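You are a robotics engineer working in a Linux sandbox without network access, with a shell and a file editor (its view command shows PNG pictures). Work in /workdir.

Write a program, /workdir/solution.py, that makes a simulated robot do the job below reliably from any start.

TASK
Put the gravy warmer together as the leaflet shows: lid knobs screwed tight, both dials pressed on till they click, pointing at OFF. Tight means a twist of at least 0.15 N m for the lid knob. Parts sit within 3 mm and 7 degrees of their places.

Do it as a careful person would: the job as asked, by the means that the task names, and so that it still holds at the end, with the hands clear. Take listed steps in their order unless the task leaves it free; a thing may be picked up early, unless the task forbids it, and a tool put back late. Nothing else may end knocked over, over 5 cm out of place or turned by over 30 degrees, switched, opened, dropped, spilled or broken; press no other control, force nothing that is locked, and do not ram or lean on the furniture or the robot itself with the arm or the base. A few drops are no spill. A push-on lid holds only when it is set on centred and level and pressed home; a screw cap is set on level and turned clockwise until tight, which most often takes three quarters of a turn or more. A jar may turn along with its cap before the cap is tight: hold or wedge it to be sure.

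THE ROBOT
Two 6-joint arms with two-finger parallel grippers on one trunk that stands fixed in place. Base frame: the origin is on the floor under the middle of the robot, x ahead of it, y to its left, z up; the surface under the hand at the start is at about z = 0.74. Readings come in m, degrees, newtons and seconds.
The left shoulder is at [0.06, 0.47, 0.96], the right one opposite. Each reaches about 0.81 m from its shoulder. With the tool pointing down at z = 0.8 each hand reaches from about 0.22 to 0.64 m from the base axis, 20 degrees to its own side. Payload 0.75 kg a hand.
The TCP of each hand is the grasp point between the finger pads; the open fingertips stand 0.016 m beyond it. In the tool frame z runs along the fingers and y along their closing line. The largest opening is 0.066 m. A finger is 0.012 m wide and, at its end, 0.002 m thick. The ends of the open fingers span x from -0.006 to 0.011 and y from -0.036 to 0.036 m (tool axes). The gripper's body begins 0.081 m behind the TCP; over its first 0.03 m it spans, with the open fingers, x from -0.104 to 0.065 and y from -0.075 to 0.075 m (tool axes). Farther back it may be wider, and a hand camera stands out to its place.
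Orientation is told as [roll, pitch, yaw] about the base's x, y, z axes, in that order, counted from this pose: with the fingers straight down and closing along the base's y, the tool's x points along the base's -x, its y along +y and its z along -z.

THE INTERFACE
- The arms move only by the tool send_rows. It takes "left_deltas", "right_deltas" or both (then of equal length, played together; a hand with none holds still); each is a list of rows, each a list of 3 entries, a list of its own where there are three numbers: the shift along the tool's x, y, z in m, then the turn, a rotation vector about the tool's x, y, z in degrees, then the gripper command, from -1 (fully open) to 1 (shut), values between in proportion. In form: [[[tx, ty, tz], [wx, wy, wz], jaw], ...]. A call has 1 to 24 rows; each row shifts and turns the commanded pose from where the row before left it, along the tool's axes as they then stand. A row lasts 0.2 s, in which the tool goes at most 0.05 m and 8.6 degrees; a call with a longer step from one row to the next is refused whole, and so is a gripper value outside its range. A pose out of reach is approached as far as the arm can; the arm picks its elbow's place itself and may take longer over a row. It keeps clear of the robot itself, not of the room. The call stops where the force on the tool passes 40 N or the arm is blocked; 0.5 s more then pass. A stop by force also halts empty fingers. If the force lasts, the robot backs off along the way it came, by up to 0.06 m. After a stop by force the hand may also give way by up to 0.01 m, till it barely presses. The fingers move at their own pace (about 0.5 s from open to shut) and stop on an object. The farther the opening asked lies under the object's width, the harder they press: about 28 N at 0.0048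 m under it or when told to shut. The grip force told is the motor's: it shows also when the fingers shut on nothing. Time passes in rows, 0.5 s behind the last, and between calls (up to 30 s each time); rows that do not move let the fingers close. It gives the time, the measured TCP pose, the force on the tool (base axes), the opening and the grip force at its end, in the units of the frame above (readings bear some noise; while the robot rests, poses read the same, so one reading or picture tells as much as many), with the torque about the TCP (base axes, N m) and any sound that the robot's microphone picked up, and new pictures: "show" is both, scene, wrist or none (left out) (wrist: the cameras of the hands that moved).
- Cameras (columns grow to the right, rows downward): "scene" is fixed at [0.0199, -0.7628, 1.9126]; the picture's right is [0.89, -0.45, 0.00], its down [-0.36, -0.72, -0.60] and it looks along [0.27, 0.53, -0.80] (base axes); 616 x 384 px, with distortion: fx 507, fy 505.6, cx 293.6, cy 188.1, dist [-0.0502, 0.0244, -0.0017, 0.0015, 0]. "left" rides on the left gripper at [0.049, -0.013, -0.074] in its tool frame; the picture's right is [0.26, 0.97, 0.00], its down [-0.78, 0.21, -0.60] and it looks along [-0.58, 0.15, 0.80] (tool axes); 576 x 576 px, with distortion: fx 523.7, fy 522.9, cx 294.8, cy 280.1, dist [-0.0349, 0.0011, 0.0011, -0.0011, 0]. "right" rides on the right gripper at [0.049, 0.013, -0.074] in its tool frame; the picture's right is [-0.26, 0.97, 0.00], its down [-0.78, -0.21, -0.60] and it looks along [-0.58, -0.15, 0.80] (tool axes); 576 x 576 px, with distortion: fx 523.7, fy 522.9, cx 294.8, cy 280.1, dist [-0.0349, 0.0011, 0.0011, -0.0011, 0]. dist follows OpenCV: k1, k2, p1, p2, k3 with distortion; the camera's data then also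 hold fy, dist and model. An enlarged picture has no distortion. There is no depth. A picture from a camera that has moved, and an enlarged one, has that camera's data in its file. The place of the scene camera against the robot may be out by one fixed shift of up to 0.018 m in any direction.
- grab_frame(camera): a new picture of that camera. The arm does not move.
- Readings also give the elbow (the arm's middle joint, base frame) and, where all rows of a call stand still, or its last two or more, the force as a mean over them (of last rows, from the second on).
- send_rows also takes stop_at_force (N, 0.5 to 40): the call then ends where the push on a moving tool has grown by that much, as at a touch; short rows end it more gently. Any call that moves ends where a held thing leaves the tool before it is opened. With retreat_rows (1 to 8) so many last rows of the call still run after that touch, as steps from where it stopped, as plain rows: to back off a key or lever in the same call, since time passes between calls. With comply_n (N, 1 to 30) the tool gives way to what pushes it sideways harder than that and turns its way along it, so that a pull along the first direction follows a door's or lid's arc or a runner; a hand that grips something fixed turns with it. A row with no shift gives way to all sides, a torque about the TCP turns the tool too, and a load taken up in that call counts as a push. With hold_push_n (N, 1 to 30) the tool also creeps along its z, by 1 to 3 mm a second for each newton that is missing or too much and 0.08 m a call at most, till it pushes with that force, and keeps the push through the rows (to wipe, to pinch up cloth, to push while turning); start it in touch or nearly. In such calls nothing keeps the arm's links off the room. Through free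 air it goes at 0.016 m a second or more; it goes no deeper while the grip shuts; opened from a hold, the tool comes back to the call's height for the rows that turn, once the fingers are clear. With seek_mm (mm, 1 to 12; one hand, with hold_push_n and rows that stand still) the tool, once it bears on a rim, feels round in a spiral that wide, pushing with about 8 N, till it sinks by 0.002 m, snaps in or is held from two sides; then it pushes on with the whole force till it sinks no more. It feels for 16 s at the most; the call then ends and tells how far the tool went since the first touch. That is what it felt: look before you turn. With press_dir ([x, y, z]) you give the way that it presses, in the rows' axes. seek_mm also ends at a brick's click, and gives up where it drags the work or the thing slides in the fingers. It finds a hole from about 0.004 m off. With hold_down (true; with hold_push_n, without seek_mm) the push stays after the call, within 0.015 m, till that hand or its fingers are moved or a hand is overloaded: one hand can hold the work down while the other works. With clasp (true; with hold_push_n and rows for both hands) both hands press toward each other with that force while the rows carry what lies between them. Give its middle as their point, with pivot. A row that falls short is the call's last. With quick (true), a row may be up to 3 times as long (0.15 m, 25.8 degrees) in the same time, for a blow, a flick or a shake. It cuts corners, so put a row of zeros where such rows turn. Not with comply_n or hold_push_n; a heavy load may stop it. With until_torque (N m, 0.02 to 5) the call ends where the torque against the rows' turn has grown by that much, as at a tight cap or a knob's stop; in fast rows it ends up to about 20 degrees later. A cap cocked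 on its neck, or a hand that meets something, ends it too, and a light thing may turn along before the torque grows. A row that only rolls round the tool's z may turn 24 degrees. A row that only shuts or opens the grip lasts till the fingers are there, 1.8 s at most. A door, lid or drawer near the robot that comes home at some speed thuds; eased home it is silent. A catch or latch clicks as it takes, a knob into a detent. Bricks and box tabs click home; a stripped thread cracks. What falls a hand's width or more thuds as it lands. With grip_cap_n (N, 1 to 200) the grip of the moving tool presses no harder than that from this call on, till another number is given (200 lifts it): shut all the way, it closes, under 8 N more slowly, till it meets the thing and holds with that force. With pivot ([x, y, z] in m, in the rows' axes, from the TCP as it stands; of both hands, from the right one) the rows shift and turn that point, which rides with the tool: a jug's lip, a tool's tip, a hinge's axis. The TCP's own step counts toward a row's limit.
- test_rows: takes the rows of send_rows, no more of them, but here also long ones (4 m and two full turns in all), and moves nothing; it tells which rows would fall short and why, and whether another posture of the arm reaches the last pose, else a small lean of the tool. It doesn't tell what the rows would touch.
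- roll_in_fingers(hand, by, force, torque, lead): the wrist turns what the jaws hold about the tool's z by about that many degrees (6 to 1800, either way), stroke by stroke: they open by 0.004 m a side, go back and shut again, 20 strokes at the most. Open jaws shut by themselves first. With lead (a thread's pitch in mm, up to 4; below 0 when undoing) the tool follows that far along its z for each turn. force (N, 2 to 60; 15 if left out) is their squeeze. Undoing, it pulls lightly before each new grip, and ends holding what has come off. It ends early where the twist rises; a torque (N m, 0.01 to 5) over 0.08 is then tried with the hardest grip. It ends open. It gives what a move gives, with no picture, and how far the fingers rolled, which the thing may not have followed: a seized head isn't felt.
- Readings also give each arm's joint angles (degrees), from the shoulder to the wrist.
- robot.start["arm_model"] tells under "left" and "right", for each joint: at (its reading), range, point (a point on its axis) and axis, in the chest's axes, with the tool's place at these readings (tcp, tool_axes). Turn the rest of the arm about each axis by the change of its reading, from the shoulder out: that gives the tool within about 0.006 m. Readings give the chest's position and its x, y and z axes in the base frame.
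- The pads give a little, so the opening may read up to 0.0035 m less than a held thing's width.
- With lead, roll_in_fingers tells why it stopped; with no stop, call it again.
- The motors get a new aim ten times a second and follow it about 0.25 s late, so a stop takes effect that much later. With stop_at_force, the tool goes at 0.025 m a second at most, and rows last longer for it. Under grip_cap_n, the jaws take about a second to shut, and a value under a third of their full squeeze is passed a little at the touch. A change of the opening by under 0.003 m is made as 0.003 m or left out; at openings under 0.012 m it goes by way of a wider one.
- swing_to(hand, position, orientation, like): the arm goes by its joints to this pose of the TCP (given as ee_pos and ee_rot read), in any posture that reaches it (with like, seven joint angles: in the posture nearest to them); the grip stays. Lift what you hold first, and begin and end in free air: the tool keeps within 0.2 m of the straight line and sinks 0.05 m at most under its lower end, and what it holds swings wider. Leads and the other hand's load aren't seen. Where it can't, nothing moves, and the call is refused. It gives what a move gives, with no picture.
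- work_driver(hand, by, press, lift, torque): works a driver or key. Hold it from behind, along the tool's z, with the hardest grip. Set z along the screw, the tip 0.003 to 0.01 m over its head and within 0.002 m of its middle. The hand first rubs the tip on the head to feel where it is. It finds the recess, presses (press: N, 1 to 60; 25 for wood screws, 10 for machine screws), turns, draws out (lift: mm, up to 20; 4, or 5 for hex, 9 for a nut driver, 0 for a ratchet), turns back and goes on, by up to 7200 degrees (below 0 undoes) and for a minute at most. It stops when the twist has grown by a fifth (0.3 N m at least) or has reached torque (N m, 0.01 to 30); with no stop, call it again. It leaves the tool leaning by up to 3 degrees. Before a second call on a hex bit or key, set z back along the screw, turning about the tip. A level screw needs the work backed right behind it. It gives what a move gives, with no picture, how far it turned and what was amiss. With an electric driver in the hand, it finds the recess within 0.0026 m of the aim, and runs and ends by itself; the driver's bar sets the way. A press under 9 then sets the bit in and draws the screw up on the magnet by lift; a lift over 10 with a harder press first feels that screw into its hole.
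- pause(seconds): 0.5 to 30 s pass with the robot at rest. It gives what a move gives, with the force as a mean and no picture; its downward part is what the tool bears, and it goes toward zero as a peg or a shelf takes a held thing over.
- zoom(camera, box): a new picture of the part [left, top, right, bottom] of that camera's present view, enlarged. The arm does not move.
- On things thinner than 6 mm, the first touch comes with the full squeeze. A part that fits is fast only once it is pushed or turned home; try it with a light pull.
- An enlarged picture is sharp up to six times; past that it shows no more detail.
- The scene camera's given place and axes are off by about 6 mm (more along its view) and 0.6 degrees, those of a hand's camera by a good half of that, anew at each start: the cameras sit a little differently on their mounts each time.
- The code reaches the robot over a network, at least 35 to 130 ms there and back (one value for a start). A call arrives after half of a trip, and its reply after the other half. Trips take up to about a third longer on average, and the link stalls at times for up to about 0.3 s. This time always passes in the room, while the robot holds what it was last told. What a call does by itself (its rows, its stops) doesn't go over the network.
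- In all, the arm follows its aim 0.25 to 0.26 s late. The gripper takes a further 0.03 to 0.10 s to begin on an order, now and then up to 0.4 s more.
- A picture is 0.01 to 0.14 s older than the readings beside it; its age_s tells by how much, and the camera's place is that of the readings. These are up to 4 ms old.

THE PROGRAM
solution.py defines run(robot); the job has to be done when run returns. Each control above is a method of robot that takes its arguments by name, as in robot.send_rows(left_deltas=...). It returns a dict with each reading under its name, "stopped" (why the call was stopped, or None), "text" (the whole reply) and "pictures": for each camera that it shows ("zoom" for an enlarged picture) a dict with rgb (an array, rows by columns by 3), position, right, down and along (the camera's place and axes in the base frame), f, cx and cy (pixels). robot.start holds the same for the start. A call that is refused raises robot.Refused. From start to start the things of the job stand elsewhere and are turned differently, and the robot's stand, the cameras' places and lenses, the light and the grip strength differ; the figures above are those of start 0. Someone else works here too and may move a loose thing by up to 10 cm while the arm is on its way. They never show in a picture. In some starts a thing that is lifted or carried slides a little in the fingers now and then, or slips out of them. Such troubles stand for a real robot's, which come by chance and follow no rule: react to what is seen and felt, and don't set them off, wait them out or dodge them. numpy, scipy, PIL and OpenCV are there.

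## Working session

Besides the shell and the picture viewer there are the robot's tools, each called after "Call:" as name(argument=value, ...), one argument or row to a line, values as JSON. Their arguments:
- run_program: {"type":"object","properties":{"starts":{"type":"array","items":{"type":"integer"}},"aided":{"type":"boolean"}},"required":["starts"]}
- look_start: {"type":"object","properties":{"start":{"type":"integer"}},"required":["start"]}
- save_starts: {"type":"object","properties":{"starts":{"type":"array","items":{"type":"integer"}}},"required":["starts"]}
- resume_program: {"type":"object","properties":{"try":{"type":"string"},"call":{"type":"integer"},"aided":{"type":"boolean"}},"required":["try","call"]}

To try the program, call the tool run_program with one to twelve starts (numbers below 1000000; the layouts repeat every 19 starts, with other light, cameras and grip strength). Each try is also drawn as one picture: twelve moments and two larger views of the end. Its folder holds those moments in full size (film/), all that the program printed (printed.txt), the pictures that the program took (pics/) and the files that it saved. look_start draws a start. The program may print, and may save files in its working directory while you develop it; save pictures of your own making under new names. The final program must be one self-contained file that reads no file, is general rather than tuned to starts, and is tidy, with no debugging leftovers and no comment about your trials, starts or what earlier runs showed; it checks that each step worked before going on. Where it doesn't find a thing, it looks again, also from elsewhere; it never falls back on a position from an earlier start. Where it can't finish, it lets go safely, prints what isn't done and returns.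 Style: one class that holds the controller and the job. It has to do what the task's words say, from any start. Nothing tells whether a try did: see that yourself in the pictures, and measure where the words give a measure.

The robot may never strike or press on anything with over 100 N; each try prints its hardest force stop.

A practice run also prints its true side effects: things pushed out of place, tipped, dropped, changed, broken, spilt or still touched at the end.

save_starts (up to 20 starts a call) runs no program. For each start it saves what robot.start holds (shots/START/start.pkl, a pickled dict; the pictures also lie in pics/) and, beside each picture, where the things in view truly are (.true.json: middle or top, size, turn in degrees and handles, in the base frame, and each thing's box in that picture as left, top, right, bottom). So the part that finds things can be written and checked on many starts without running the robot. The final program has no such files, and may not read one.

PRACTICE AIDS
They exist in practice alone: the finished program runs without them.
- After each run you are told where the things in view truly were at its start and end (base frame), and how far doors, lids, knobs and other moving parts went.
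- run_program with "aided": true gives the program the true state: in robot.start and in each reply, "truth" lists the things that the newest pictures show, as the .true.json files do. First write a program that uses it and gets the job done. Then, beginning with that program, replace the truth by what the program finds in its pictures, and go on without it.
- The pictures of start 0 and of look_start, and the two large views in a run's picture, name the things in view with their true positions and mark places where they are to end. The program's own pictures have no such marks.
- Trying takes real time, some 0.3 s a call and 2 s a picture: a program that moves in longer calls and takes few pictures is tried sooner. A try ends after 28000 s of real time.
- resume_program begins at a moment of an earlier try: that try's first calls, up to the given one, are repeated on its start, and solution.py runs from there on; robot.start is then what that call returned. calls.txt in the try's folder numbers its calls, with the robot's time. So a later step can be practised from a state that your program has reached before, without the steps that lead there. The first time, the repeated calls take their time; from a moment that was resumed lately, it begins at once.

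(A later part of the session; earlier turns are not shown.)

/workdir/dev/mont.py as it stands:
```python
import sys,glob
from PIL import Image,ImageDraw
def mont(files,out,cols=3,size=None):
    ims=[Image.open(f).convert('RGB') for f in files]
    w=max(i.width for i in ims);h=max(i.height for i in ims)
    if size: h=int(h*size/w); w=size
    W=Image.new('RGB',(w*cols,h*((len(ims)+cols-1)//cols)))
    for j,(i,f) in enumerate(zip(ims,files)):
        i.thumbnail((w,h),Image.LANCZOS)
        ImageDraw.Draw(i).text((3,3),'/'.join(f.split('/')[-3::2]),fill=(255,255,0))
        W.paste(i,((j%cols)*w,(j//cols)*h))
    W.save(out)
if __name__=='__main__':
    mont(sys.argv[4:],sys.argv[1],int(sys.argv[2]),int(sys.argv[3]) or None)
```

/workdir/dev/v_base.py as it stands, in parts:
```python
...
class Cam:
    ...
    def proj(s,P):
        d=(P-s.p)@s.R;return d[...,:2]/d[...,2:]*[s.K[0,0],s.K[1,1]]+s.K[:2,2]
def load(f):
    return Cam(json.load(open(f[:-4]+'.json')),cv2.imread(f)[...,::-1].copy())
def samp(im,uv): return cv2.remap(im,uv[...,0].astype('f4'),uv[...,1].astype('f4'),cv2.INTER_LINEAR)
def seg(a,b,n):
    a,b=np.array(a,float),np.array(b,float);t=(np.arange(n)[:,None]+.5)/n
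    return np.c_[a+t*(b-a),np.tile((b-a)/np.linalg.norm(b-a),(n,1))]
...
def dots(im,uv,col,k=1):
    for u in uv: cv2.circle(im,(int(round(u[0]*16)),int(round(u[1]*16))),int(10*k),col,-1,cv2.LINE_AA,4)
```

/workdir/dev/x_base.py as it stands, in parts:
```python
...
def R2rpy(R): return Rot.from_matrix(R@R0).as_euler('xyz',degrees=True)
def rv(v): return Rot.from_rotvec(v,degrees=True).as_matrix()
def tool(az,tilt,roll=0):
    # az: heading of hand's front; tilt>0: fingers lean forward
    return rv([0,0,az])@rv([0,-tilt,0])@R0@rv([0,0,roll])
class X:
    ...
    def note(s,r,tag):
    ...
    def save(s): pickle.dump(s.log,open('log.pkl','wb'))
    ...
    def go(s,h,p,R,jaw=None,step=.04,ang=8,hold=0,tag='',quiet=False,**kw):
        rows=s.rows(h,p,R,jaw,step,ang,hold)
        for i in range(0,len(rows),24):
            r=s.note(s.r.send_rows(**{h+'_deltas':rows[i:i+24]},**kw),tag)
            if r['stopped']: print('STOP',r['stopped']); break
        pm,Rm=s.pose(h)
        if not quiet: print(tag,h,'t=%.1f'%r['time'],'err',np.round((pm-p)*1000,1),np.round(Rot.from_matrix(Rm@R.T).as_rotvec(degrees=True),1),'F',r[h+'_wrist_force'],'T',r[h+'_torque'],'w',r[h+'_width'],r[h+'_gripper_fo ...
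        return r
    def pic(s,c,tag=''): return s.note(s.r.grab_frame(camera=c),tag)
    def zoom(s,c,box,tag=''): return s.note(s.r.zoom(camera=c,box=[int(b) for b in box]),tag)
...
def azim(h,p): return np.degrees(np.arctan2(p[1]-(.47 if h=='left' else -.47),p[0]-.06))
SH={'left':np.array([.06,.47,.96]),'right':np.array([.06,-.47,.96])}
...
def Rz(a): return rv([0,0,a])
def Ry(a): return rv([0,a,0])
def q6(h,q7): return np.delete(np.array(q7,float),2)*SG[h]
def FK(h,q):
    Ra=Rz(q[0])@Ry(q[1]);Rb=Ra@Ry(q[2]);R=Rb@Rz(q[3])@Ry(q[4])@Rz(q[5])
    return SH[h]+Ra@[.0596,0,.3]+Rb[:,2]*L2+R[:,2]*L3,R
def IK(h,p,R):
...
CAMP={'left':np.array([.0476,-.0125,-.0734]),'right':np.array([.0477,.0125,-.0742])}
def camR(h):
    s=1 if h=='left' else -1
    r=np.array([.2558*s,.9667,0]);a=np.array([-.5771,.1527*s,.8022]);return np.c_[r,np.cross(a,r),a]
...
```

```bash
cd /workdir; cat > dev/a4.py <<'E'
import sys; sys.path.insert(0,'dev')
from v_base import *
np.set_printoptions(precision=2,suppress=True,linewidth=190)
O=pickle.load(open('dev/poses.pkl','rb'))
def axes(h,q):
    R1=Rz(q[0]);Ra=R1@Ry(q[1]);Rb=Ra@Ry(q[2]);Rc=Rb@Rz(q[3]);R=Rc@Ry(q[4])@Rz(q[5])
    e=SH[h]+Ra@[.0596,0,.3];w=e+Rb[:,2]*L2
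    return np.array([SH[h],SH[h],e,w,w,w]),np.array([[0,0,1],R1[:,1],R1[:,1],Rb[:,2],Rc[:,1],R[:,2]]),R
def grav(h,q):
    P,A,R=axes(h,q)
    ms=[(.8,P[1]*.4+P[2]*.6,1),(.9,P[2]*.4+P[3]*.6,2),(.9,P[3]+R@[-.01,0,.09],5)]
    return np.array([sum(m*9.81*np.cross(c-P[i],[0,0,-1])@A[i] for m,c,k in ms if k>=i) for i in range(6)])
def design(h,o,feat):
    Rt0=o['R0']@camR(h).T;pt0=o['p0']-Rt0@CAMP[h];q=IK(h,pt0,Rt0);P,A,R=axes(h,q)
    J=np.r_[A.T,np.cross(A,o['p0']-P).T*17.453]
    g=grav(h,q)
    C=[];S=[];N=[]
    def add(n,c,s): C.append(c);S.extend(np.ones(c.shape[1])*s);N.append((n,c.shape[1]))
    add('off',J,2)
    add('mrot',np.r_[R,np.zeros((3,3))],.4);add('mpos',np.r_[np.zeros((3,3)),R],2)
    add('wpos',np.r_[np.zeros((3,3)),np.eye(3)],feat.get('wpos',.7));add('wyaw',np.r_[0,0,1,np.cross([0,0,1],o['p0']-[.43,.05,0])*17.453][:,None],.3)
    if 'comp' in feat: add('comp',(J*g)[:,1:],[.3,.3,2,2,2])
    if 'back' in feat: add('back',(J*np.tanh(g/feat['back']))[:,3:],1)
    if 'gain' in feat: add('gain',J*np.radians(q-[0,20,80,0,70,0]),1)
    if 'ecc' in feat: add('sin',J*np.sin(np.radians(q)),.5);add('cos',J*np.cos(np.radians(q)),.5)
    if 'err' in feat: add('err',J*(q-IK(h,*o['rd']['cmd'][h])),.5)
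    y=np.r_[Rot.from_matrix(o['R']@o['R0'].T).as_rotvec(degrees=True),(o['p']-o['p0'])*1000]
    return np.hstack(C),y,np.array(S),N
if __name__=='__main__':
 for feat in ({},{'wpos':5},{'comp':1},{'back':.1},{'back':.3},{'gain':1},{'ecc':1},{'comp':1,'back':.1},{'comp':1,'gain':1},{'comp':1,'err':1},{'comp':1,'back':.1,'ecc':1},{'comp':1,'back':.1,'wpos':5}):
  tot=0;rr=[]
  for s in (4,12,9):
   for h in('right','left'):
    D=[o for o in O if o['s']==s and o['h']==h and o['n']>.85*o['vis'] and o['n']>125]
    A=[];Y=[]
    for o in D:
        X,y,S,N=design(h,o,feat)
        cov=np.linalg.inv(o['H'])*.7**2+np.diag([.03]*3+[.2]*3)**2
        Wt=np.linalg.inv(np.linalg.cholesky(cov));A.append(Wt@X*S);Y.append(Wt@y)
    A=np.vstack(A);Y=np.hstack(Y);H=A.T@A+np.eye(len(S));x=np.linalg.solve(H,A.T@Y)
    r=Y-A@x;tot+=r@r+x@x+np.linalg.slogdet(H)[1];rr.append(r.std())
    if feat=={'comp':1,'back':.1}:
        x=x*S;i=0;t=''
        for n,k in N: t+=f' {n} {x[i:i+k]}';i+=k
        print('  ',s,h,len(D),t)
  print(feat,round(tot),np.array(rr))
E
python3 dev/a4.py
```

```text
{} 1234 [0.87 1.17 1.13 1.11 1.39 1.6 ]
{'wpos': 5} 1149 [0.82 1.14 1.11 1.1  1.11 1.59]
{'comp': 1} 1300 [0.82 1.18 1.08 1.09 1.3  1.53]
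{'back': 0.1} 1292 [0.86 1.17 1.07 1.07 1.37 1.56]
{'back': 0.3} 1275 [0.85 1.18 1.09 1.08 1.34 1.57]
{'gain': 1} 1297 [0.73 1.14 1.04 0.99 1.24 1.56]
{'ecc': 1} 1254 [0.71 1.05 1.   0.92 1.18 1.37]
   4 right 13  off [ 0.75  0.21  0.71 -1.33 -0.56 -2.61] mrot [-0.44 -0.23 -0.12] mpos [ 1.37  0.74 -3.65] wpos [ 0.1  -0.04 -1.28] wyaw [0.23] comp [-0.   -0.2   0.42 -0.1  -0.13] back [-0.07  0.06 -0.33]
   4 left 12  off [ 0.53  0.11 -0.64 -1.69  0.03  2.53] mrot [-0.04  0.12  0.11] mpos [ 0.54 -0.55  0.39] wpos [-1.73  1.54 -1.63] wyaw [0.51] comp [ 0.02  0.08 -0.08  0.24  0.12] back [ 0.07 -0.05  0.3 ]
   12 right 11  off [-0.64  0.35 -0.97  2.11 -0.71 -2.62] mrot [ 0.33 -0.09 -0.13] mpos [3.01 1.52 5.77] wpos [-1.79 -2.09 -1.07] wyaw [-0.53] comp [ 0.    0.2   0.07  0.18 -0.38] back [-0.09 -0.05 -0.95]
   12 left 15  off [ 0.55  0.14 -0.14 -1.81  0.22  0.87] mrot [-0.29 -0.54  0.02] mpos [ 4.42 -0.66 -3.66] wpos [-0.44  0.83 -0.67] wyaw [-0.37] comp [-0.   -0.01  0.09 -0.24  0.26] back [-0.06  0.01  0.66]
   9 right 9  off [ 1.2   0.81  0.34 -3.38 -1.32  2.87] mrot [ 0.16 -0.69  0.03] mpos [0.97 2.68 4.84] wpos [ 0.34  0.73 -1.34] wyaw [-0.28] comp [-0.04 -0.12  0.45  0.44  0.06] back [0.05 0.72 0.15]
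   9 left 7  off [ 0.5   0.14 -1.39 -1.39  0.1   1.81] mrot [-0.06 -0.09  0.07] mpos [ 1.09 -0.11 -0.01] wpos [ 0.05 -0.07 -0.24] wyaw [0.02] comp [ 0.01  0.3   0.31 -1.19  0.29] back [-0.05  0.12  0.73]
{'comp': 1, 'back': 0.1} 1349 [0.8  1.17 1.05 1.07 1.28 1.5 ]
{'comp': 1, 'gain': 1} 1324 [0.7  1.14 0.95 0.99 1.03 1.48]
{'comp': 1, 'err': 1} 1395 [0.78 1.14 1.02 1.05 1.23 1.17]
{'comp': 1, 'back': 0.1, 'ecc': 1} 1338 [0.63 1.05 0.91 0.87 1.   1.29]
{'comp': 1, 'back': 0.1, 'wpos': 5} 1280 [0.74 1.13 0.98 1.06 1.06 1.49]
```

```bash
cd /workdir
cat > dev/x3.py <<'E'
def run(robot):
    x=X(robot); t0=time.time()
    x.go('left',[.33,.25,1.0],tool(-50,0),quiet=True)
    x.go('right',[.33,-.25,1.0],tool(50,0),quiet=True)
    x.go('left',[.42,.12,1.02],tool(-60,45),quiet=True)
    for az in (50,0):
        x.go('right',[.45,-.12,.93],tool(az,0),quiet=True,hold=2)
        x.zoom('left',[0,0,576,576],'side')
    x.go('right',[.45,-.12,.93],tool(100,0),quiet=True,hold=2)
    x.zoom('left',[0,0,576,576],'side')
    x.go('right',[.45,-.12,.93],tool(100,0),jaw=1,quiet=True,hold=4)
    x.zoom('left',[0,0,576,576],'side')
    x.go('right',[.42,-.2,1.02],tool(30,0),quiet=True,jaw=-1)
    for h,s in(('left',1),('right',-1)):
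        for j in(-1,0,.6,1):
            r=x.go(h,[.5,.47*s,1.05],tool(0,45),jaw=j,hold=5)
            t=time.time();x.zoom(h,[0,0,576,576],'f');print(time.time()-t)
            if j==-1: t=time.time();x.pic(h);print('pic',time.time()-t)
    print(x.log[-1]['text'],x.log[-1]['pictures'])
    x.save()
E
cat dev/x_base.py dev/x3.py > solution.py
```

```text
(no output)
```

Call:
run_program(
  starts=[11],
)

```text
start 11: the program ran to its end; ended at 38 s after 30 calls; force stops 0; side effects: none; picture: runs/006_start11/film.png
truly, at the start (base frame, m): gravy warmer middle [0.555, 0.023, 0.786], turned -91.0 degrees; red crock middle [0.594, 0.293, 0.79], turned -92.0 degrees; crock lid middle [0.425, 0.312, 0.772], turned 102.0 degrees; knob collar middle [0.617, 0.418, 0.757], turned 73.0 degrees; cream crock middle [0.602, -0.215, 0.79], turned 10.0 degrees; crock lid middle [0.396, -0.238, 0.772], turned -94.0 degrees; knob collar middle [0.575, -0.464, 0.745], turned -139.0 degrees; lid knob middle [0.537, 0.398, 0.765], turned 0.0 degrees; heat dial middle [0.46, 0.407, 0.761], turned 75.0 degrees; lid knob middle [0.518, -0.417, 0.753], turned 85.0 degrees; heat dial middle [0.41, -0.354, 0.761], turned 41.0 degrees; right crock board middle [0.53, -0.285, 0.746], turned -90.0 degrees; left crock board middle [0.52, 0.334, 0.746], turned -92.0 degrees; blue napkin middle [0.546, -0.59, 0.759], its own corners [[0.582, -0.485, 0.741], [0.636, -0.597, 0.741], [0.457, -0.671, 0.742], [0.53, -0.6, 0.784]], 24% lying open
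truly, at the end (base frame, m): gravy warmer middle [0.555, 0.023, 0.786], turned -91.0 degrees; red crock middle [0.594, 0.293, 0.79], turned -92.0 degrees; crock lid middle [0.425, 0.312, 0.772], turned 102.0 degrees; cream crock middle [0.602, -0.215, 0.79], turned 10.0 degrees; crock lid middle [0.396, -0.238, 0.772], turned -94.0 degrees; knob collar middle [0.575, -0.464, 0.745], turned -139.0 degrees; heat dial middle [0.46, 0.407, 0.761], turned 75.0 degrees; lid knob middle [0.518, -0.417, 0.753], turned 85.0 degrees; heat dial middle [0.41, -0.354, 0.761], turned 41.0 degrees; blue napkin middle [0.546, -0.59, 0.759], its own corners [[0.582, -0.485, 0.741], [0.636, -0.597, 0.741], [0.457, -0.671, 0.742], [0.53, -0.6, 0.784]], 24% lying open; left crock board middle [0.52, 0.334, 0.746], turned -92.0 degrees; right crock board middle [0.53, -0.285, 0.746], turned -90.0 degrees
 left t=22.0 err [-1.1  0.1 -4.5] [-1.   0.1 -0.1] F [-7.6, -0.9, -3.2] T [-0.02, 0.15, -0.01] w 0.0661 0.0 q [-0.5, -9.6, 0.0, 114.8, 2.4, 30.0, -1.9]
0.6250443458557129
pic 0.4683709144592285
 left t=24.2 err [-0.4  0.8 -3.1] [-1.  -0.  -0.3] F [-8.2, -0.8, -4.3] T [0.05, -0.21, -0.01] w 0.0331 0.0 q [-0.7, -9.6, 0.0, 114.6, 2.7, 30.1, -2.4]
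0.4940071105957031
 left t=26.2 err [-0.4  0.8 -3.1] [-0.9 -0.  -0.2] F [-6.6, -0.5, -0.8] T [0.07, 0.26, -0.01] w 0.0129 0.0 q [-0.7, -9.6, 0.0, 114.6, 2.7, 30.1, -2.5]
0.56770920753479
 left t=28.3 err [-0.4  0.7 -3.1] [-0.9 -0.  -0.3] F [-7.0, -0.3, 0.0] T [0.06, 0.24, 0.0] w 0.0 24.9 q [-0.7, -9.6, 0.0, 114.6, 2.8, 30.1, -2.6]
0.6770648956298828
 right t=31.6 err [ 2.1  1.5 -7.9] [ 0.6  1.  -0.1] F [10.8, 1.0, 2.8] T [-0.05, 0.25, 0.04] w 0.0657 0.1 q [0.0, -8.6, 0.0, 114.0, 0.8, 30.6, -0.2]
0.5926852226257324
pic 0.615821361541748
 right t=33.8 err [ 2.  1. -8.] [0.6 0.8 0.1] F [11.1, 1.1, 2.8] T [-0.04, 0.27, -0.01] w 0.0331 0.1 q [-0.1, -8.6, 0.0, 114.2, 1.0, 30.3, -0.7]
0.6389296054840088
 right t=35.8 err [ 2.   0.7 -8. ] [0.4 0.8 0.1] F [8.7, 0.2, 0.2] T [0.07, -0.15, -0.02] w 0.0129 0.0 q [-0.1, -8.6, 0.0, 114.2, 0.9, 30.3, -0.7]
0.5359861850738525
 right t=37.7 err [ 1.2  0.8 -8.9] [0.6 1.2 0.2] F [3.8, 1.2, -4.1] T [-0.06, -0.27, -0.01] w 0.0 25.4 q [-0.1, -8.6, 0.0, 114.2, 1.2, 30.7, -0.9]
0.5530211925506592
0.98 times; it has an f, cx and cy of its own {'zoom': {'position': array([ 0.4152, -0.4567,  1.0618]), 'right': array([0.1832, 0.9649, 0.1878]), 'down': array([ 0.1471, -0.2159,  0.9653]), 'along': array([ 0.972 , -0.1493, -0.1814]), 'f': 511.3, 'cx': 294.1, 'cy': 280.5, 'age_s': 0.014}}
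```

```bash
cd /workdir; rm v/a.png; python3 dev/mont.py v/a.png 4 480 $(ls runs/006*/pics/0*zoom.png)
```

```text
(no output)
```

View /workdir/v/a.png

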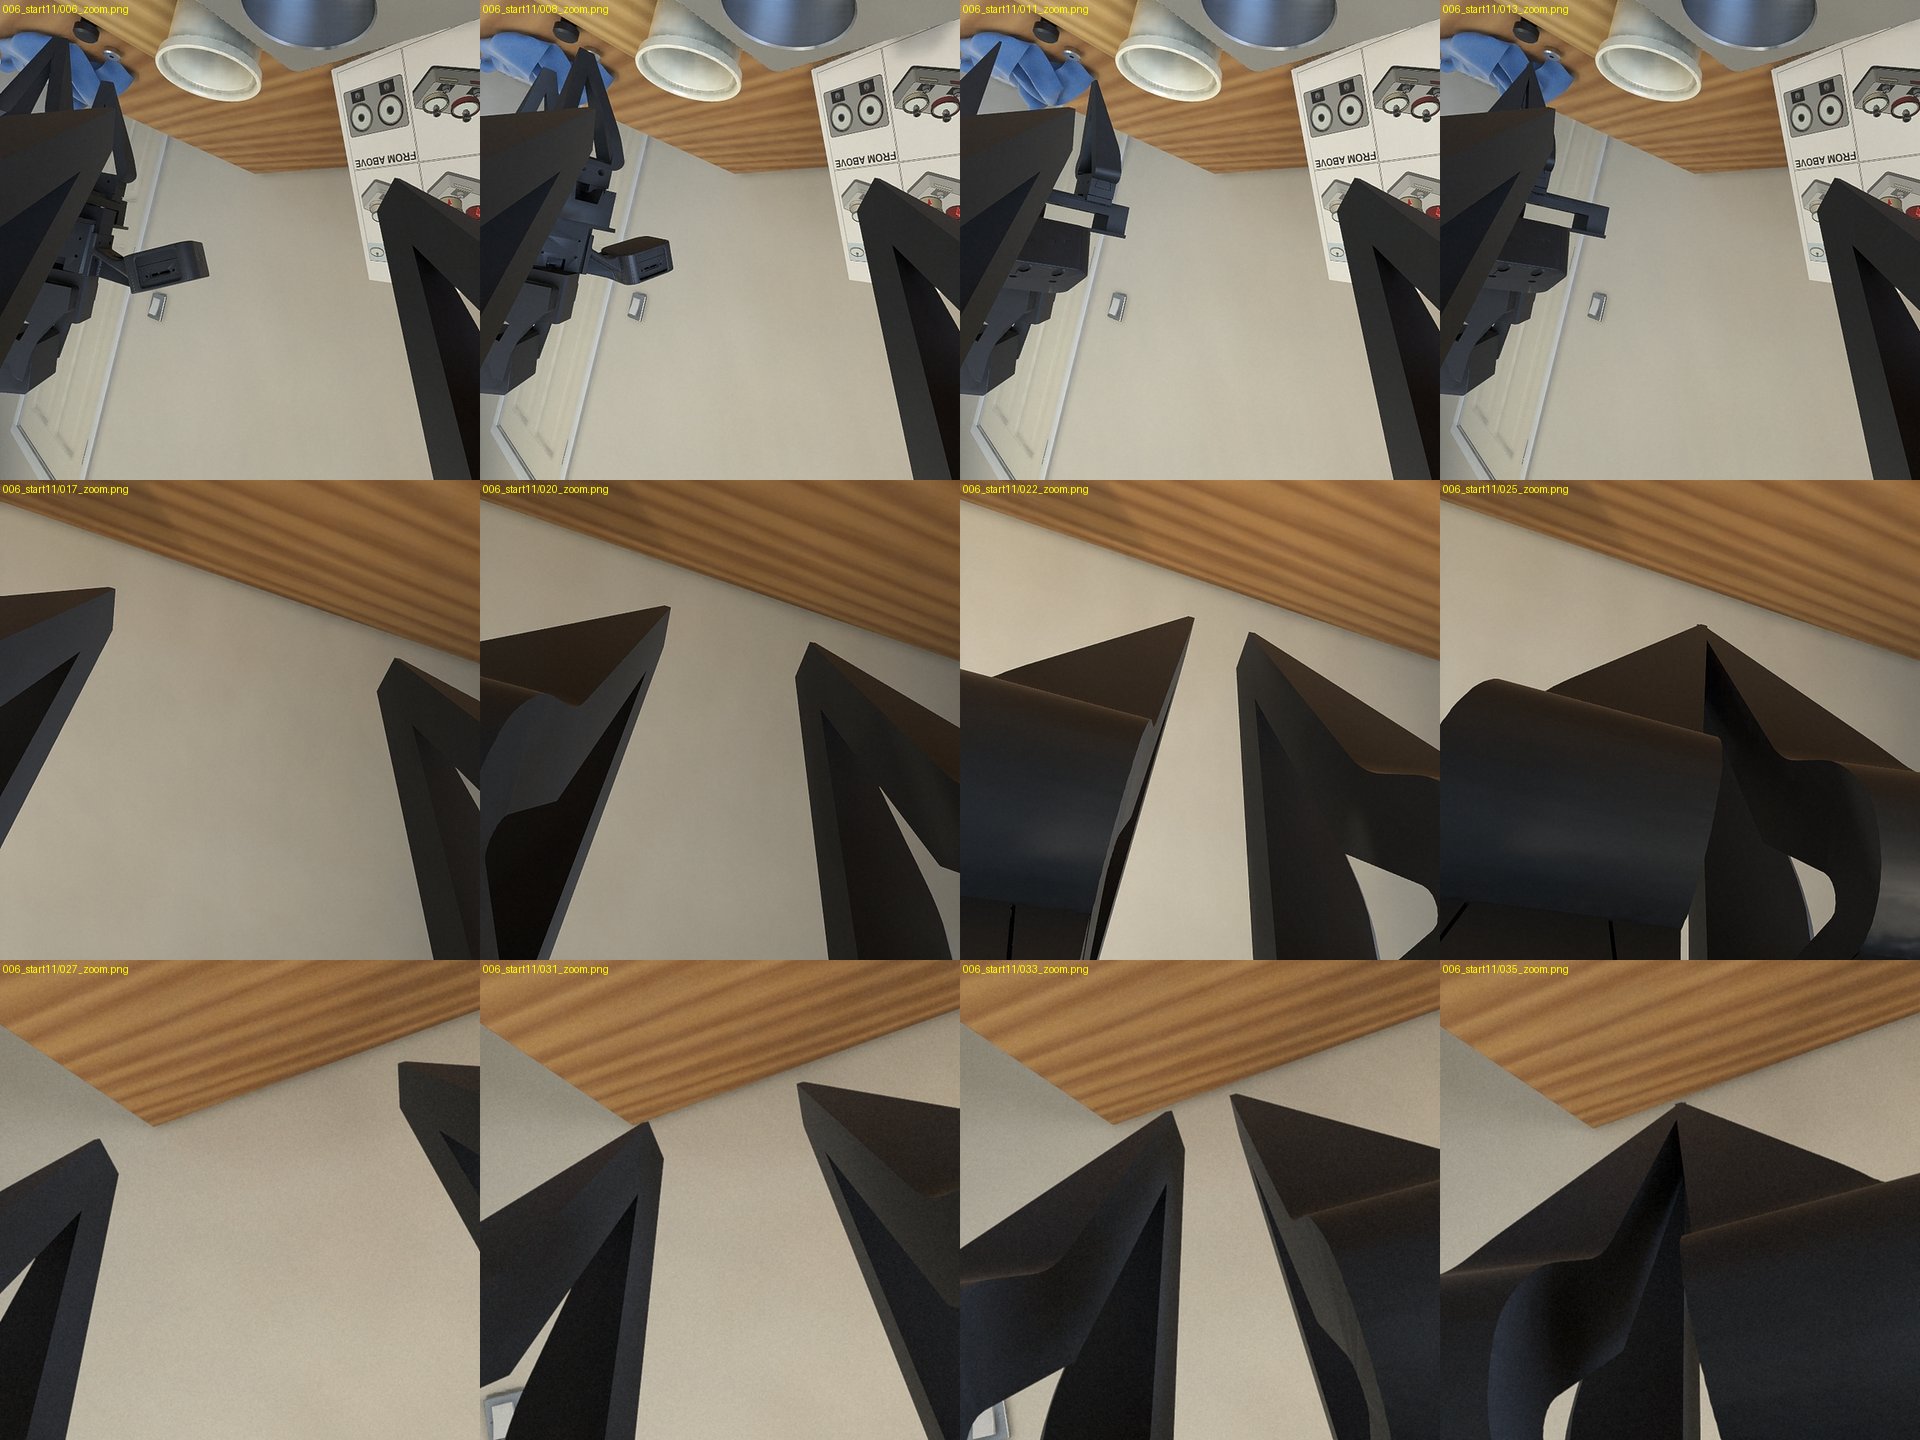

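```bash
cd /workdir; cat > dev/a5.py <<'E'
import sys; sys.path.insert(0,'dev')
from v_base import *
from scipy.optimize import least_squares
np.set_printoptions(precision=2,suppress=True,linewidth=190)
F=sorted(glob.glob('runs/006*/pics/0*zoom.png'))[4:]
Wd=[66.1,33.1,12.9,0,65.7,33.1,12.9,0]
cams=[load(f) for f in F]
for i,c in enumerate(cams):
    h='left' if i<4 else 'right';c.R=camR(h);c.p=CAMP[h]*1000
def tri(obs):
    def res(P): return np.hstack([cams[i].proj(np.array([P[0],s*(P[1]+Wd[i]/2),P[2]]))-(np.array(u)%480)*1.2 for i,s,u in obs])
    r=least_squares(res,[0,0,0]);return r.x,abs(r.fun).max()
print('A',tri([(0,-1,(114,589)),(0,1,(395,658)),(1,-1,(670,607)),(1,1,(810,642)),(2,-1,(1194,618)),(2,1,(1249,632))]))
print('A',tri([(4,-1,(100,1139)),(4,1,(398,1063)),(5,-1,(648,1122)),(5,1,(797,1083)),(6,-1,(1171,1111)),(6,1,(1230,1095))]))
print('B',tri([(0,-1,(112,630)),(0,1,(377,691)),(1,-1,(664,646)),(1,1,(795,677)),(2,1,(1236,668))]))
print('B',tri([(4,-1,(118,1174)),(4,1,(400,1108)),(5,-1,(663,1158)),(5,1,(804,1125)),(6,-1,(1185,1150))]))
print('shoulder in',tri([(2,-1,(1150,720)),(3,-1,(1716,737)),(1,-1,(545,693))]))
print('shoulder in',tri([(7,1,(1685,1237)),(6,1,(1305,1216))]))
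E
python3 dev/a5.py
```

```text
A (array([11.31, -1.48,  9.41]), np.float64(10.496054155840085))
A (array([ 7.52,  1.66, 17.12]), np.float64(10.196670249310046))
B (array([ 3.05, -2.09,  7.87]), np.float64(10.27419509009951))
B (array([-3.49,  1.78, 17.5 ]), np.float64(9.333443996757978))
shoulder in (array([ 26.72,   4.63, -46.66]), np.float64(5.8910674502818665))
shoulder in (array([ 29.71,   7.73, -53.79]), np.float64(0.7942103787220844))
```

```bash
cd /workdir; cat > dev/a6.py <<'E'
import sys; sys.path.insert(0,'dev')
from v_base import *
from scipy.optimize import least_squares
np.set_printoptions(precision=2,suppress=True,linewidth=190)
F=sorted(glob.glob('runs/006*/pics/0*zoom.png'))[4:]
Wd=[66.1,33.1,12.9,0,65.7,33.1,12.9,0]
V=[dict(c=load(f),h='left' if i<4 else 'right',w=Wd[i],g=i//4) for i,f in enumerate(F) if Wd[i]>0]
k=2
for s in range(19):
    d=pickle.load(open(f'shots/{s}/start.pkl','rb'))
    for h in('left','right'):
        V.append(dict(c=load(f'shots/{s}/pics/000_{h}.png'),h=h,w=d[h+'_width']*1000,g=k));k+=1
for v in V:
    g=cv2.GaussianBlur(np.sqrt(v['c'].rgb.astype('f4')[...,0]+1),(0,0),1)
    v['G']=np.dstack([cv2.Sobel(g,-1,1,0),cv2.Sobel(g,-1,0,1)])/8
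g0=np.array([9.3,13.5,-.5,13.5,0,1.5,21,19,-16,0])
def model(g,w):
    ax,az,bx,bz,y0,t,cx,cy,dx,dy=g
    out=[]
    for s in(1,-1):
        P=lambda x,y,z:(x,s*(y+w/2),z)
        A,B,D,A2,C2=map(np.array,(P(ax,y0,az),P(bx,y0,bz),P(dx,dy,-60),P(ax,t,az),P(cx,cy,-40)))
        m=np.vstack([seg(A2+(C2-A2)*.7,A2,20),seg(A2,A,2),seg(A,B,10),seg(B,D,30)]);m[:,3:]*=s;out.append(m)
    return np.vstack(out)
def un(v,g,m):
    c=v['c'];c.R=rv(m[:3])@camR(v['h']);c.p=np.array([47.6,-12.5 if v['h']=='left' else 12.5,-73.8])+m[3:]
    M=model(g,v['w']);u=c.proj(M[:,:3]);t=c.proj(M[:,:3]+M[:,3:]*.01)-u;t/=np.linalg.norm(t,axis=1)[:,None]
    return u,np.c_[-t[:,1],t[:,0]]
ms=np.zeros((k,6));g=g0.copy()
for v in V:
    if v['w']<60: continue
    Gb=cv2.GaussianBlur(v['G'],(0,0),5);best=(-1,)
    for a in np.ndindex(9,9,9):
        m=np.r_[0,0,0,camR(v['h'])@((np.array(a)-4)*1.6)];u,n=un(v,g,m);s=(samp(Gb,u[None])[0]*n).sum()
        if s>best[0]:best=(s,m)
    ms[v['g']]=best[1]
for rad in(20,12,6,3,2):
    T=[]
    for v in V:
        u,n=un(v,g,ms[v['g']]);kk=np.arange(-rad,rad+.01,.1)
        s=ndimage.gaussian_filter1d((samp(v['G'],u[:,None]+kk[None,:,None]*n[:,None])*n[:,None]).sum(2),5,axis=1)
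        T.append((u+n*kk[s.argmax(1)][:,None],n,(s.max(1)>.25)*(u.min(1)>5)*(u.max(1)<570)*(1 if v['g']>1 else 3)))
    def res(x):
        g=x[:10];ms=x[10:].reshape(-1,6)
        e=np.hstack([((un(v,g,ms[v['g']])[0]-t)*n).sum(1)*w for v,(t,n,w) in zip(V,T)])
        c=rad*.3;e=np.sign(e)*np.sqrt(np.log1p((e/c)**2))
        return np.r_[e,(ms/[.3,.3,.3,2,2,2]).ravel(),(g-g0)/10]
    r=least_squares(res,np.r_[g,ms.ravel()],max_nfev=4);g=r.x[:10];ms=r.x[10:].reshape(-1,6)
    print(rad,r.cost,g)
print(ms[:2],ms[2+22:2+24],ms[2+8:2+10],ms[2+24:2+26],ms[2+18:2+20]);print(ms[2::2].mean(0),ms[3::2].mean(0),ms.std(0))
ims=[]
for v in V[:6]:
    im=v['c'].rgb[...,::-1].copy();dots(im,un(v,g,ms[v['g']])[0],(0,255,0),2)
    for s in(1,-1):
        for pts in ([(g[0],0,g[1]),(g[0],g[5],g[1]),(g[2],0,g[3]),(g[2],g[5],g[3]),(g[6],0,-40),(g[6],g[7],-40),(g[8],0,-60),(g[8],24,-60),(20,0,-60),(20,24,-60)],
                    [(x,y,z) for y in(0,22) for x,z in((20,-38),(27,-46),(29.5,-52),(29,-60),(22,-66),(10,-66),(10,-40))]):
            P=np.array(pts,float);P[:,1]=s*(P[:,1]+v['w']/2)
            cv2.polylines(im,[cv2.convexHull(v['c'].proj(P).astype('i4'))],True,(0,0,255))
    ims.append(im)
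cv2.imwrite('v/a.png',np.vstack([np.hstack(ims[:3]),np.hstack(ims[3:])]))
E
time python3 dev/a6.py
cat > dev/a7.py <<'E'
import sys; sys.path.insert(0,'dev')
from a4 import *
for s in (4,12,9):
  L=pickle.load(open(f'runs/005_start{s}/log.pkl','rb'))
  for h in('right','left'):
    X=[];prev=None
    for d in L[1:]:
        if h+'_ee_pos' not in d: continue
        q=q6(h,d[h+'_joint angles']);qc=IK(h,*d['cmd'][h]);P,A,R=axes(h,q)
        tau=np.cross(A,np.array(d[h+'_ee_pos'])-P)@d[h+'_wrist_force']+A@d[h+'_torque']
        if prev is not None and abs(qc-prev).max()>.01: X.append([q-qc,tau,grav(h,q),qc-prev,np.ones(6)*(d['tag']=='w')])
        prev=qc
    X=np.array(X)
    print(s,h)
    for j in range(6):
        e,tau,g,dq,w=X[:,:,j].T
        A=np.c_[np.radians(e),g,np.ones(len(e))];c=np.linalg.lstsq(A,tau,rcond=None)[0]
        m=(w>0)&(abs(dq)>4);B=np.c_[np.sign(dq),np.ones(len(e))][m];b=np.linalg.lstsq(B,e[m],rcond=None)[0]
        print('  ',j,'kp,g,c',c,'res %.2f'%(tau-A@c).std(),'band',b,'res %.2f'%(e[m]-B@b).std(),'g %.1f %.1f'%(g.min(),g.max()))
E
python3 dev/a7.py
```

```text
20 274.5998512491642 [  7.08  16.04  -2.88  16.09  -0.13   1.71  18.45  25.19 -27.96   6.06]
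12 255.83541924563008 [  7.01  16.26  -2.98  16.19  -0.07   1.65  17.88  27.31 -30.34   7.56]
6 311.0246776443153 [  7.03  16.22  -2.96  16.17  -0.07   1.63  17.88  27.38 -30.35   7.57]
3 460.21494412111696 [  7.06  16.17  -2.91  16.14  -0.07   1.65  17.88  27.39 -30.4    7.6 ]
2 610.6247117280424 [  7.06  16.15  -2.89  16.11  -0.07   1.67  17.87  27.38 -30.46   7.63]
[[-0.05 -0.    0.06 -1.16 -1.95 -0.17]
 [ 0.15 -0.24  0.29 -3.21 -1.12  5.93]] [[-0.08 -0.06  0.03 -1.15 -2.03 -0.  ]
 [ 0.17 -0.24  0.36 -3.07 -0.95  5.43]] [[-0.12  0.16  0.03 -1.36 -0.4   1.16]
 [-0.28  0.    0.39 -0.93  1.3  -3.84]] [[-0.38 -0.28 -0.33  1.15 -0.76 -2.88]
 [ 0.38  0.16  0.03  0.34  1.86  8.11]] [[-0.22  0.12 -0.36 -1.88 -0.72  0.9 ]
 [ 0.02 -0.05  0.   -2.05  2.11  0.8 ]]
[-0.2  -0.04 -0.16  0.66 -1.49 -0.99] [ 0.15  0.06  0.16 -0.38  1.16  0.68] [0.26 0.16 0.26 2.86 2.58 3.66]
4 right
   0 kp,g,c [38.19  0.    0.  ] res 0.48 band [-0.13  0.06] res 0.17 g 0.0 0.0
   1 kp,g,c [22.04  0.24 -1.67] res 1.35 band [-1.12  0.62] res 0.36 g 3.2 10.4
   2 kp,g,c [247.85   9.55 -41.05] res 2.31 band [-0.25 -0.35] res 0.68 g 4.0 4.5
   3 kp,g,c [-0.11  0.11 -0.  ] res 0.14 band [-0.03 -0.02] res 0.25 g -0.5 0.5
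   4 kp,g,c [-183.41   -5.6     2.88] res 1.79 band [-0.02  0.36] res 0.40 g 0.0 0.5
   5 kp,g,c [-0.08 -1.2  -0.  ] res 0.03 band [-0.12 -0.07] res 0.32 g -0.0 0.0
4 left
   0 kp,g,c [-23.77   0.     0.04] res 0.62 band [-0.05 -0.06] res 0.18 g 0.0 0.0
   1 kp,g,c [16.17  0.12  0.05] res 0.90 band [-0.66  0.21] res 0.39 g 3.2 9.9
   2 kp,g,c [94.67  0.98 -2.52] res 2.36 band [-0.17  0.02] res 0.57 g 3.6 4.3
   3 kp,g,c [1.51 0.19 0.03] res 0.23 band [0.11 0.19] res 0.36 g -0.4 0.5
   4 kp,g,c [-3.43 -4.22  1.17] res 1.57 band [-0.05 -0.05] res 0.34 g -0.2 0.4
   5 kp,g,c [ 0.15 -1.33  0.  ] res 0.03 band [0.06 0.08] res 0.34 g -0.0 0.0
12 right
   0 kp,g,c [126.23   0.    -0.25] res 0.39 band [-0.13  0.12] res 0.11 g 0.0 0.0
   1 kp,g,c [42.46  0.18 -1.24] res 1.11 band [-0.92  0.73] res 0.37 g 3.3 9.8
   2 kp,g,c [296.78   4.15 -15.73] res 1.53 band [-0.3  -0.34] res 0.36 g 3.9 4.3
   3 kp,g,c [1.92 0.4  0.01] res 0.10 band [ 0.   -0.46] res 0.22 g -0.4 0.5
   4 kp,g,c [-101.65   -1.27    0.86] res 1.29 band [-0.04  0.18] res 0.34 g -0.1 0.5
   5 kp,g,c [-2.27  4.86  0.01] res 0.04 band [-0.12  0.1 ] res 0.24 g -0.0 0.0
12 left
   0 kp,g,c [-5.3   0.   -0.02] res 0.95 band [-0.05 -0.03] res 0.13 g 0.0 0.0
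   1 kp,g,c [-2.98  0.17 -0.56] res 0.91 band [-0.98  0.11] res 0.54 g 3.2 10.1
   2 kp,g,c [236.28   3.9  -16.02] res 2.31 band [-0.4   0.13] res 0.44 g 3.6 4.4
   3 kp,g,c [ 9.92  0.19 -0.03] res 0.22 band [-0.04 -0.13] res 0.26 g -0.3 0.5
   4 kp,g,c [-26.72  -8.09   1.68] res 2.28 band [-0.07  0.1 ] res 0.31 g -0.0 0.4
   5 kp,g,c [-2.52 -3.12  0.  ] res 0.03 band [-0.14  0.04] res 0.22 g -0.0 0.0
real	1m39.035s
user	1m43.366s
sys	0m0.671s
Traceback (most recent call last):
  File "/workdir/dev/a7.py", line 11, in <module>
    if prev is not None and abs(qc-prev).max()>.01: X.append([q-qc,tau,grav(h,q),qc-prev,np.ones(6)*(d['tag']=='w')])
                                ~~^~~~~
TypeError: unsupported operand type(s) for -: 'NoneType' and 'float'
```

View /workdir/v/a.png

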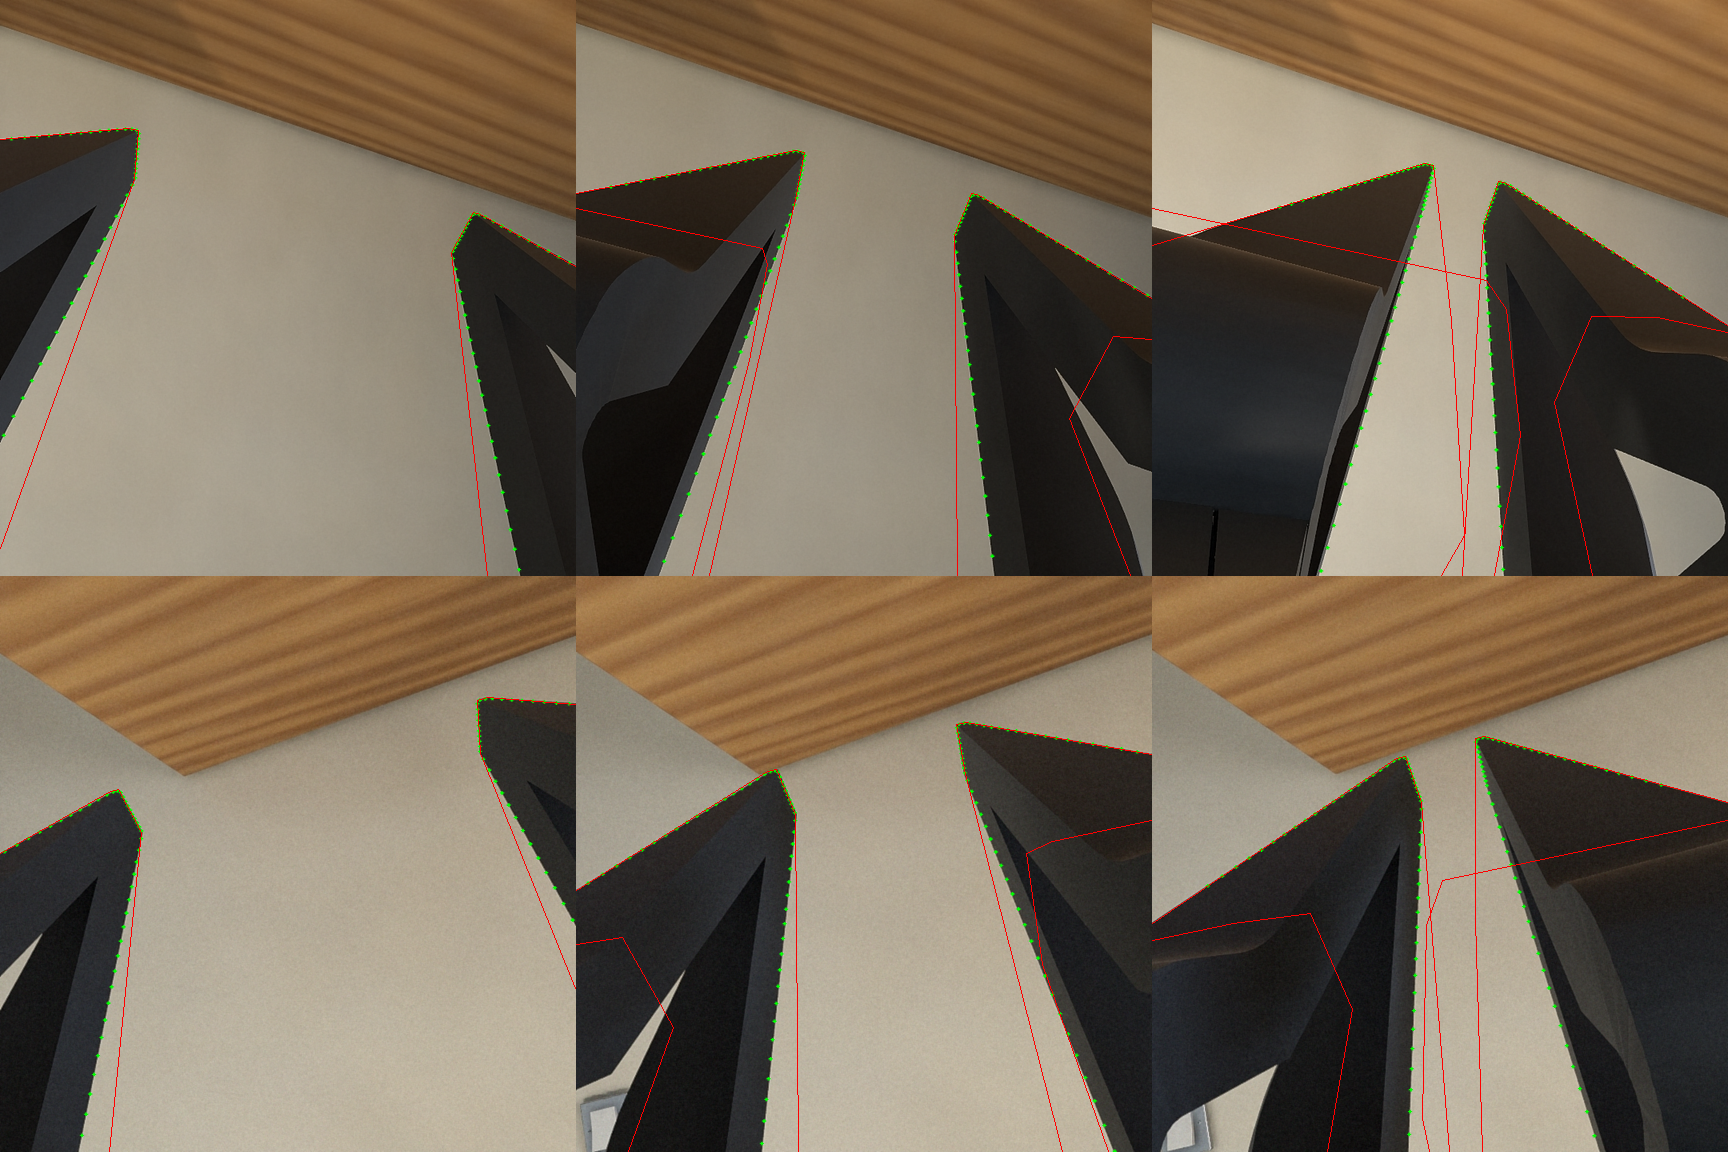

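```bash
cd /workdir
cat > dev/x4.py <<'E'
def run(robot):
    x=X(robot)
    h='right'
    t=x.truth['gravy warmer']
    W=np.array(t['centre'][:2]+[.82]);Rw=Rz(t['yaw'])
    for h,s in(('left',1),('right',-1)):
        p,R=np.array([.35,.47*s,1.0]),tool(0,0)
        r=x.note(robot.swing_to(hand=h,position=p.tolist(),orientation=R2rpy(R).tolist()),'swing');x.cmd[h]=(p,R)
    print(r['text'])
    P=W+Rw@[0,-.06,0]
    for k,(p,R) in enumerate([([.4,-.4,.9],tool(0,0)),(P+[0,0,.08],tool(azim(h,P),38))]):
        x.go(h,p,R,jaw=1,quiet=True,tag='mv')
        q=IK(h,np.array(p),R)
        for sg in (1,-1,-1,1):
            for i in range(16):
                q=q+sg*np.array([.05,.14,-.1,.1,.1,.1])
                x.go(h,*FK(h,q),quiet=True,tag='j%d'%k)
    p=P+[0,0,.04];x.go(h,p,R,quiet=True,tag='mv')
    for i in range(25):
        p=p-[0,0,.004]
        r=x.go(h,p,R,quiet=True,tag='press')
        if r['stopped'] or r[h+'_wrist_force'][2]>28: break
    print(r['text'][-900:])
    x.go(h,P+[0,0,.06],R,tag='up')
    x.save()
E
cat dev/x_base.py dev/x4.py > solution.py
```

```text
(no output)
```

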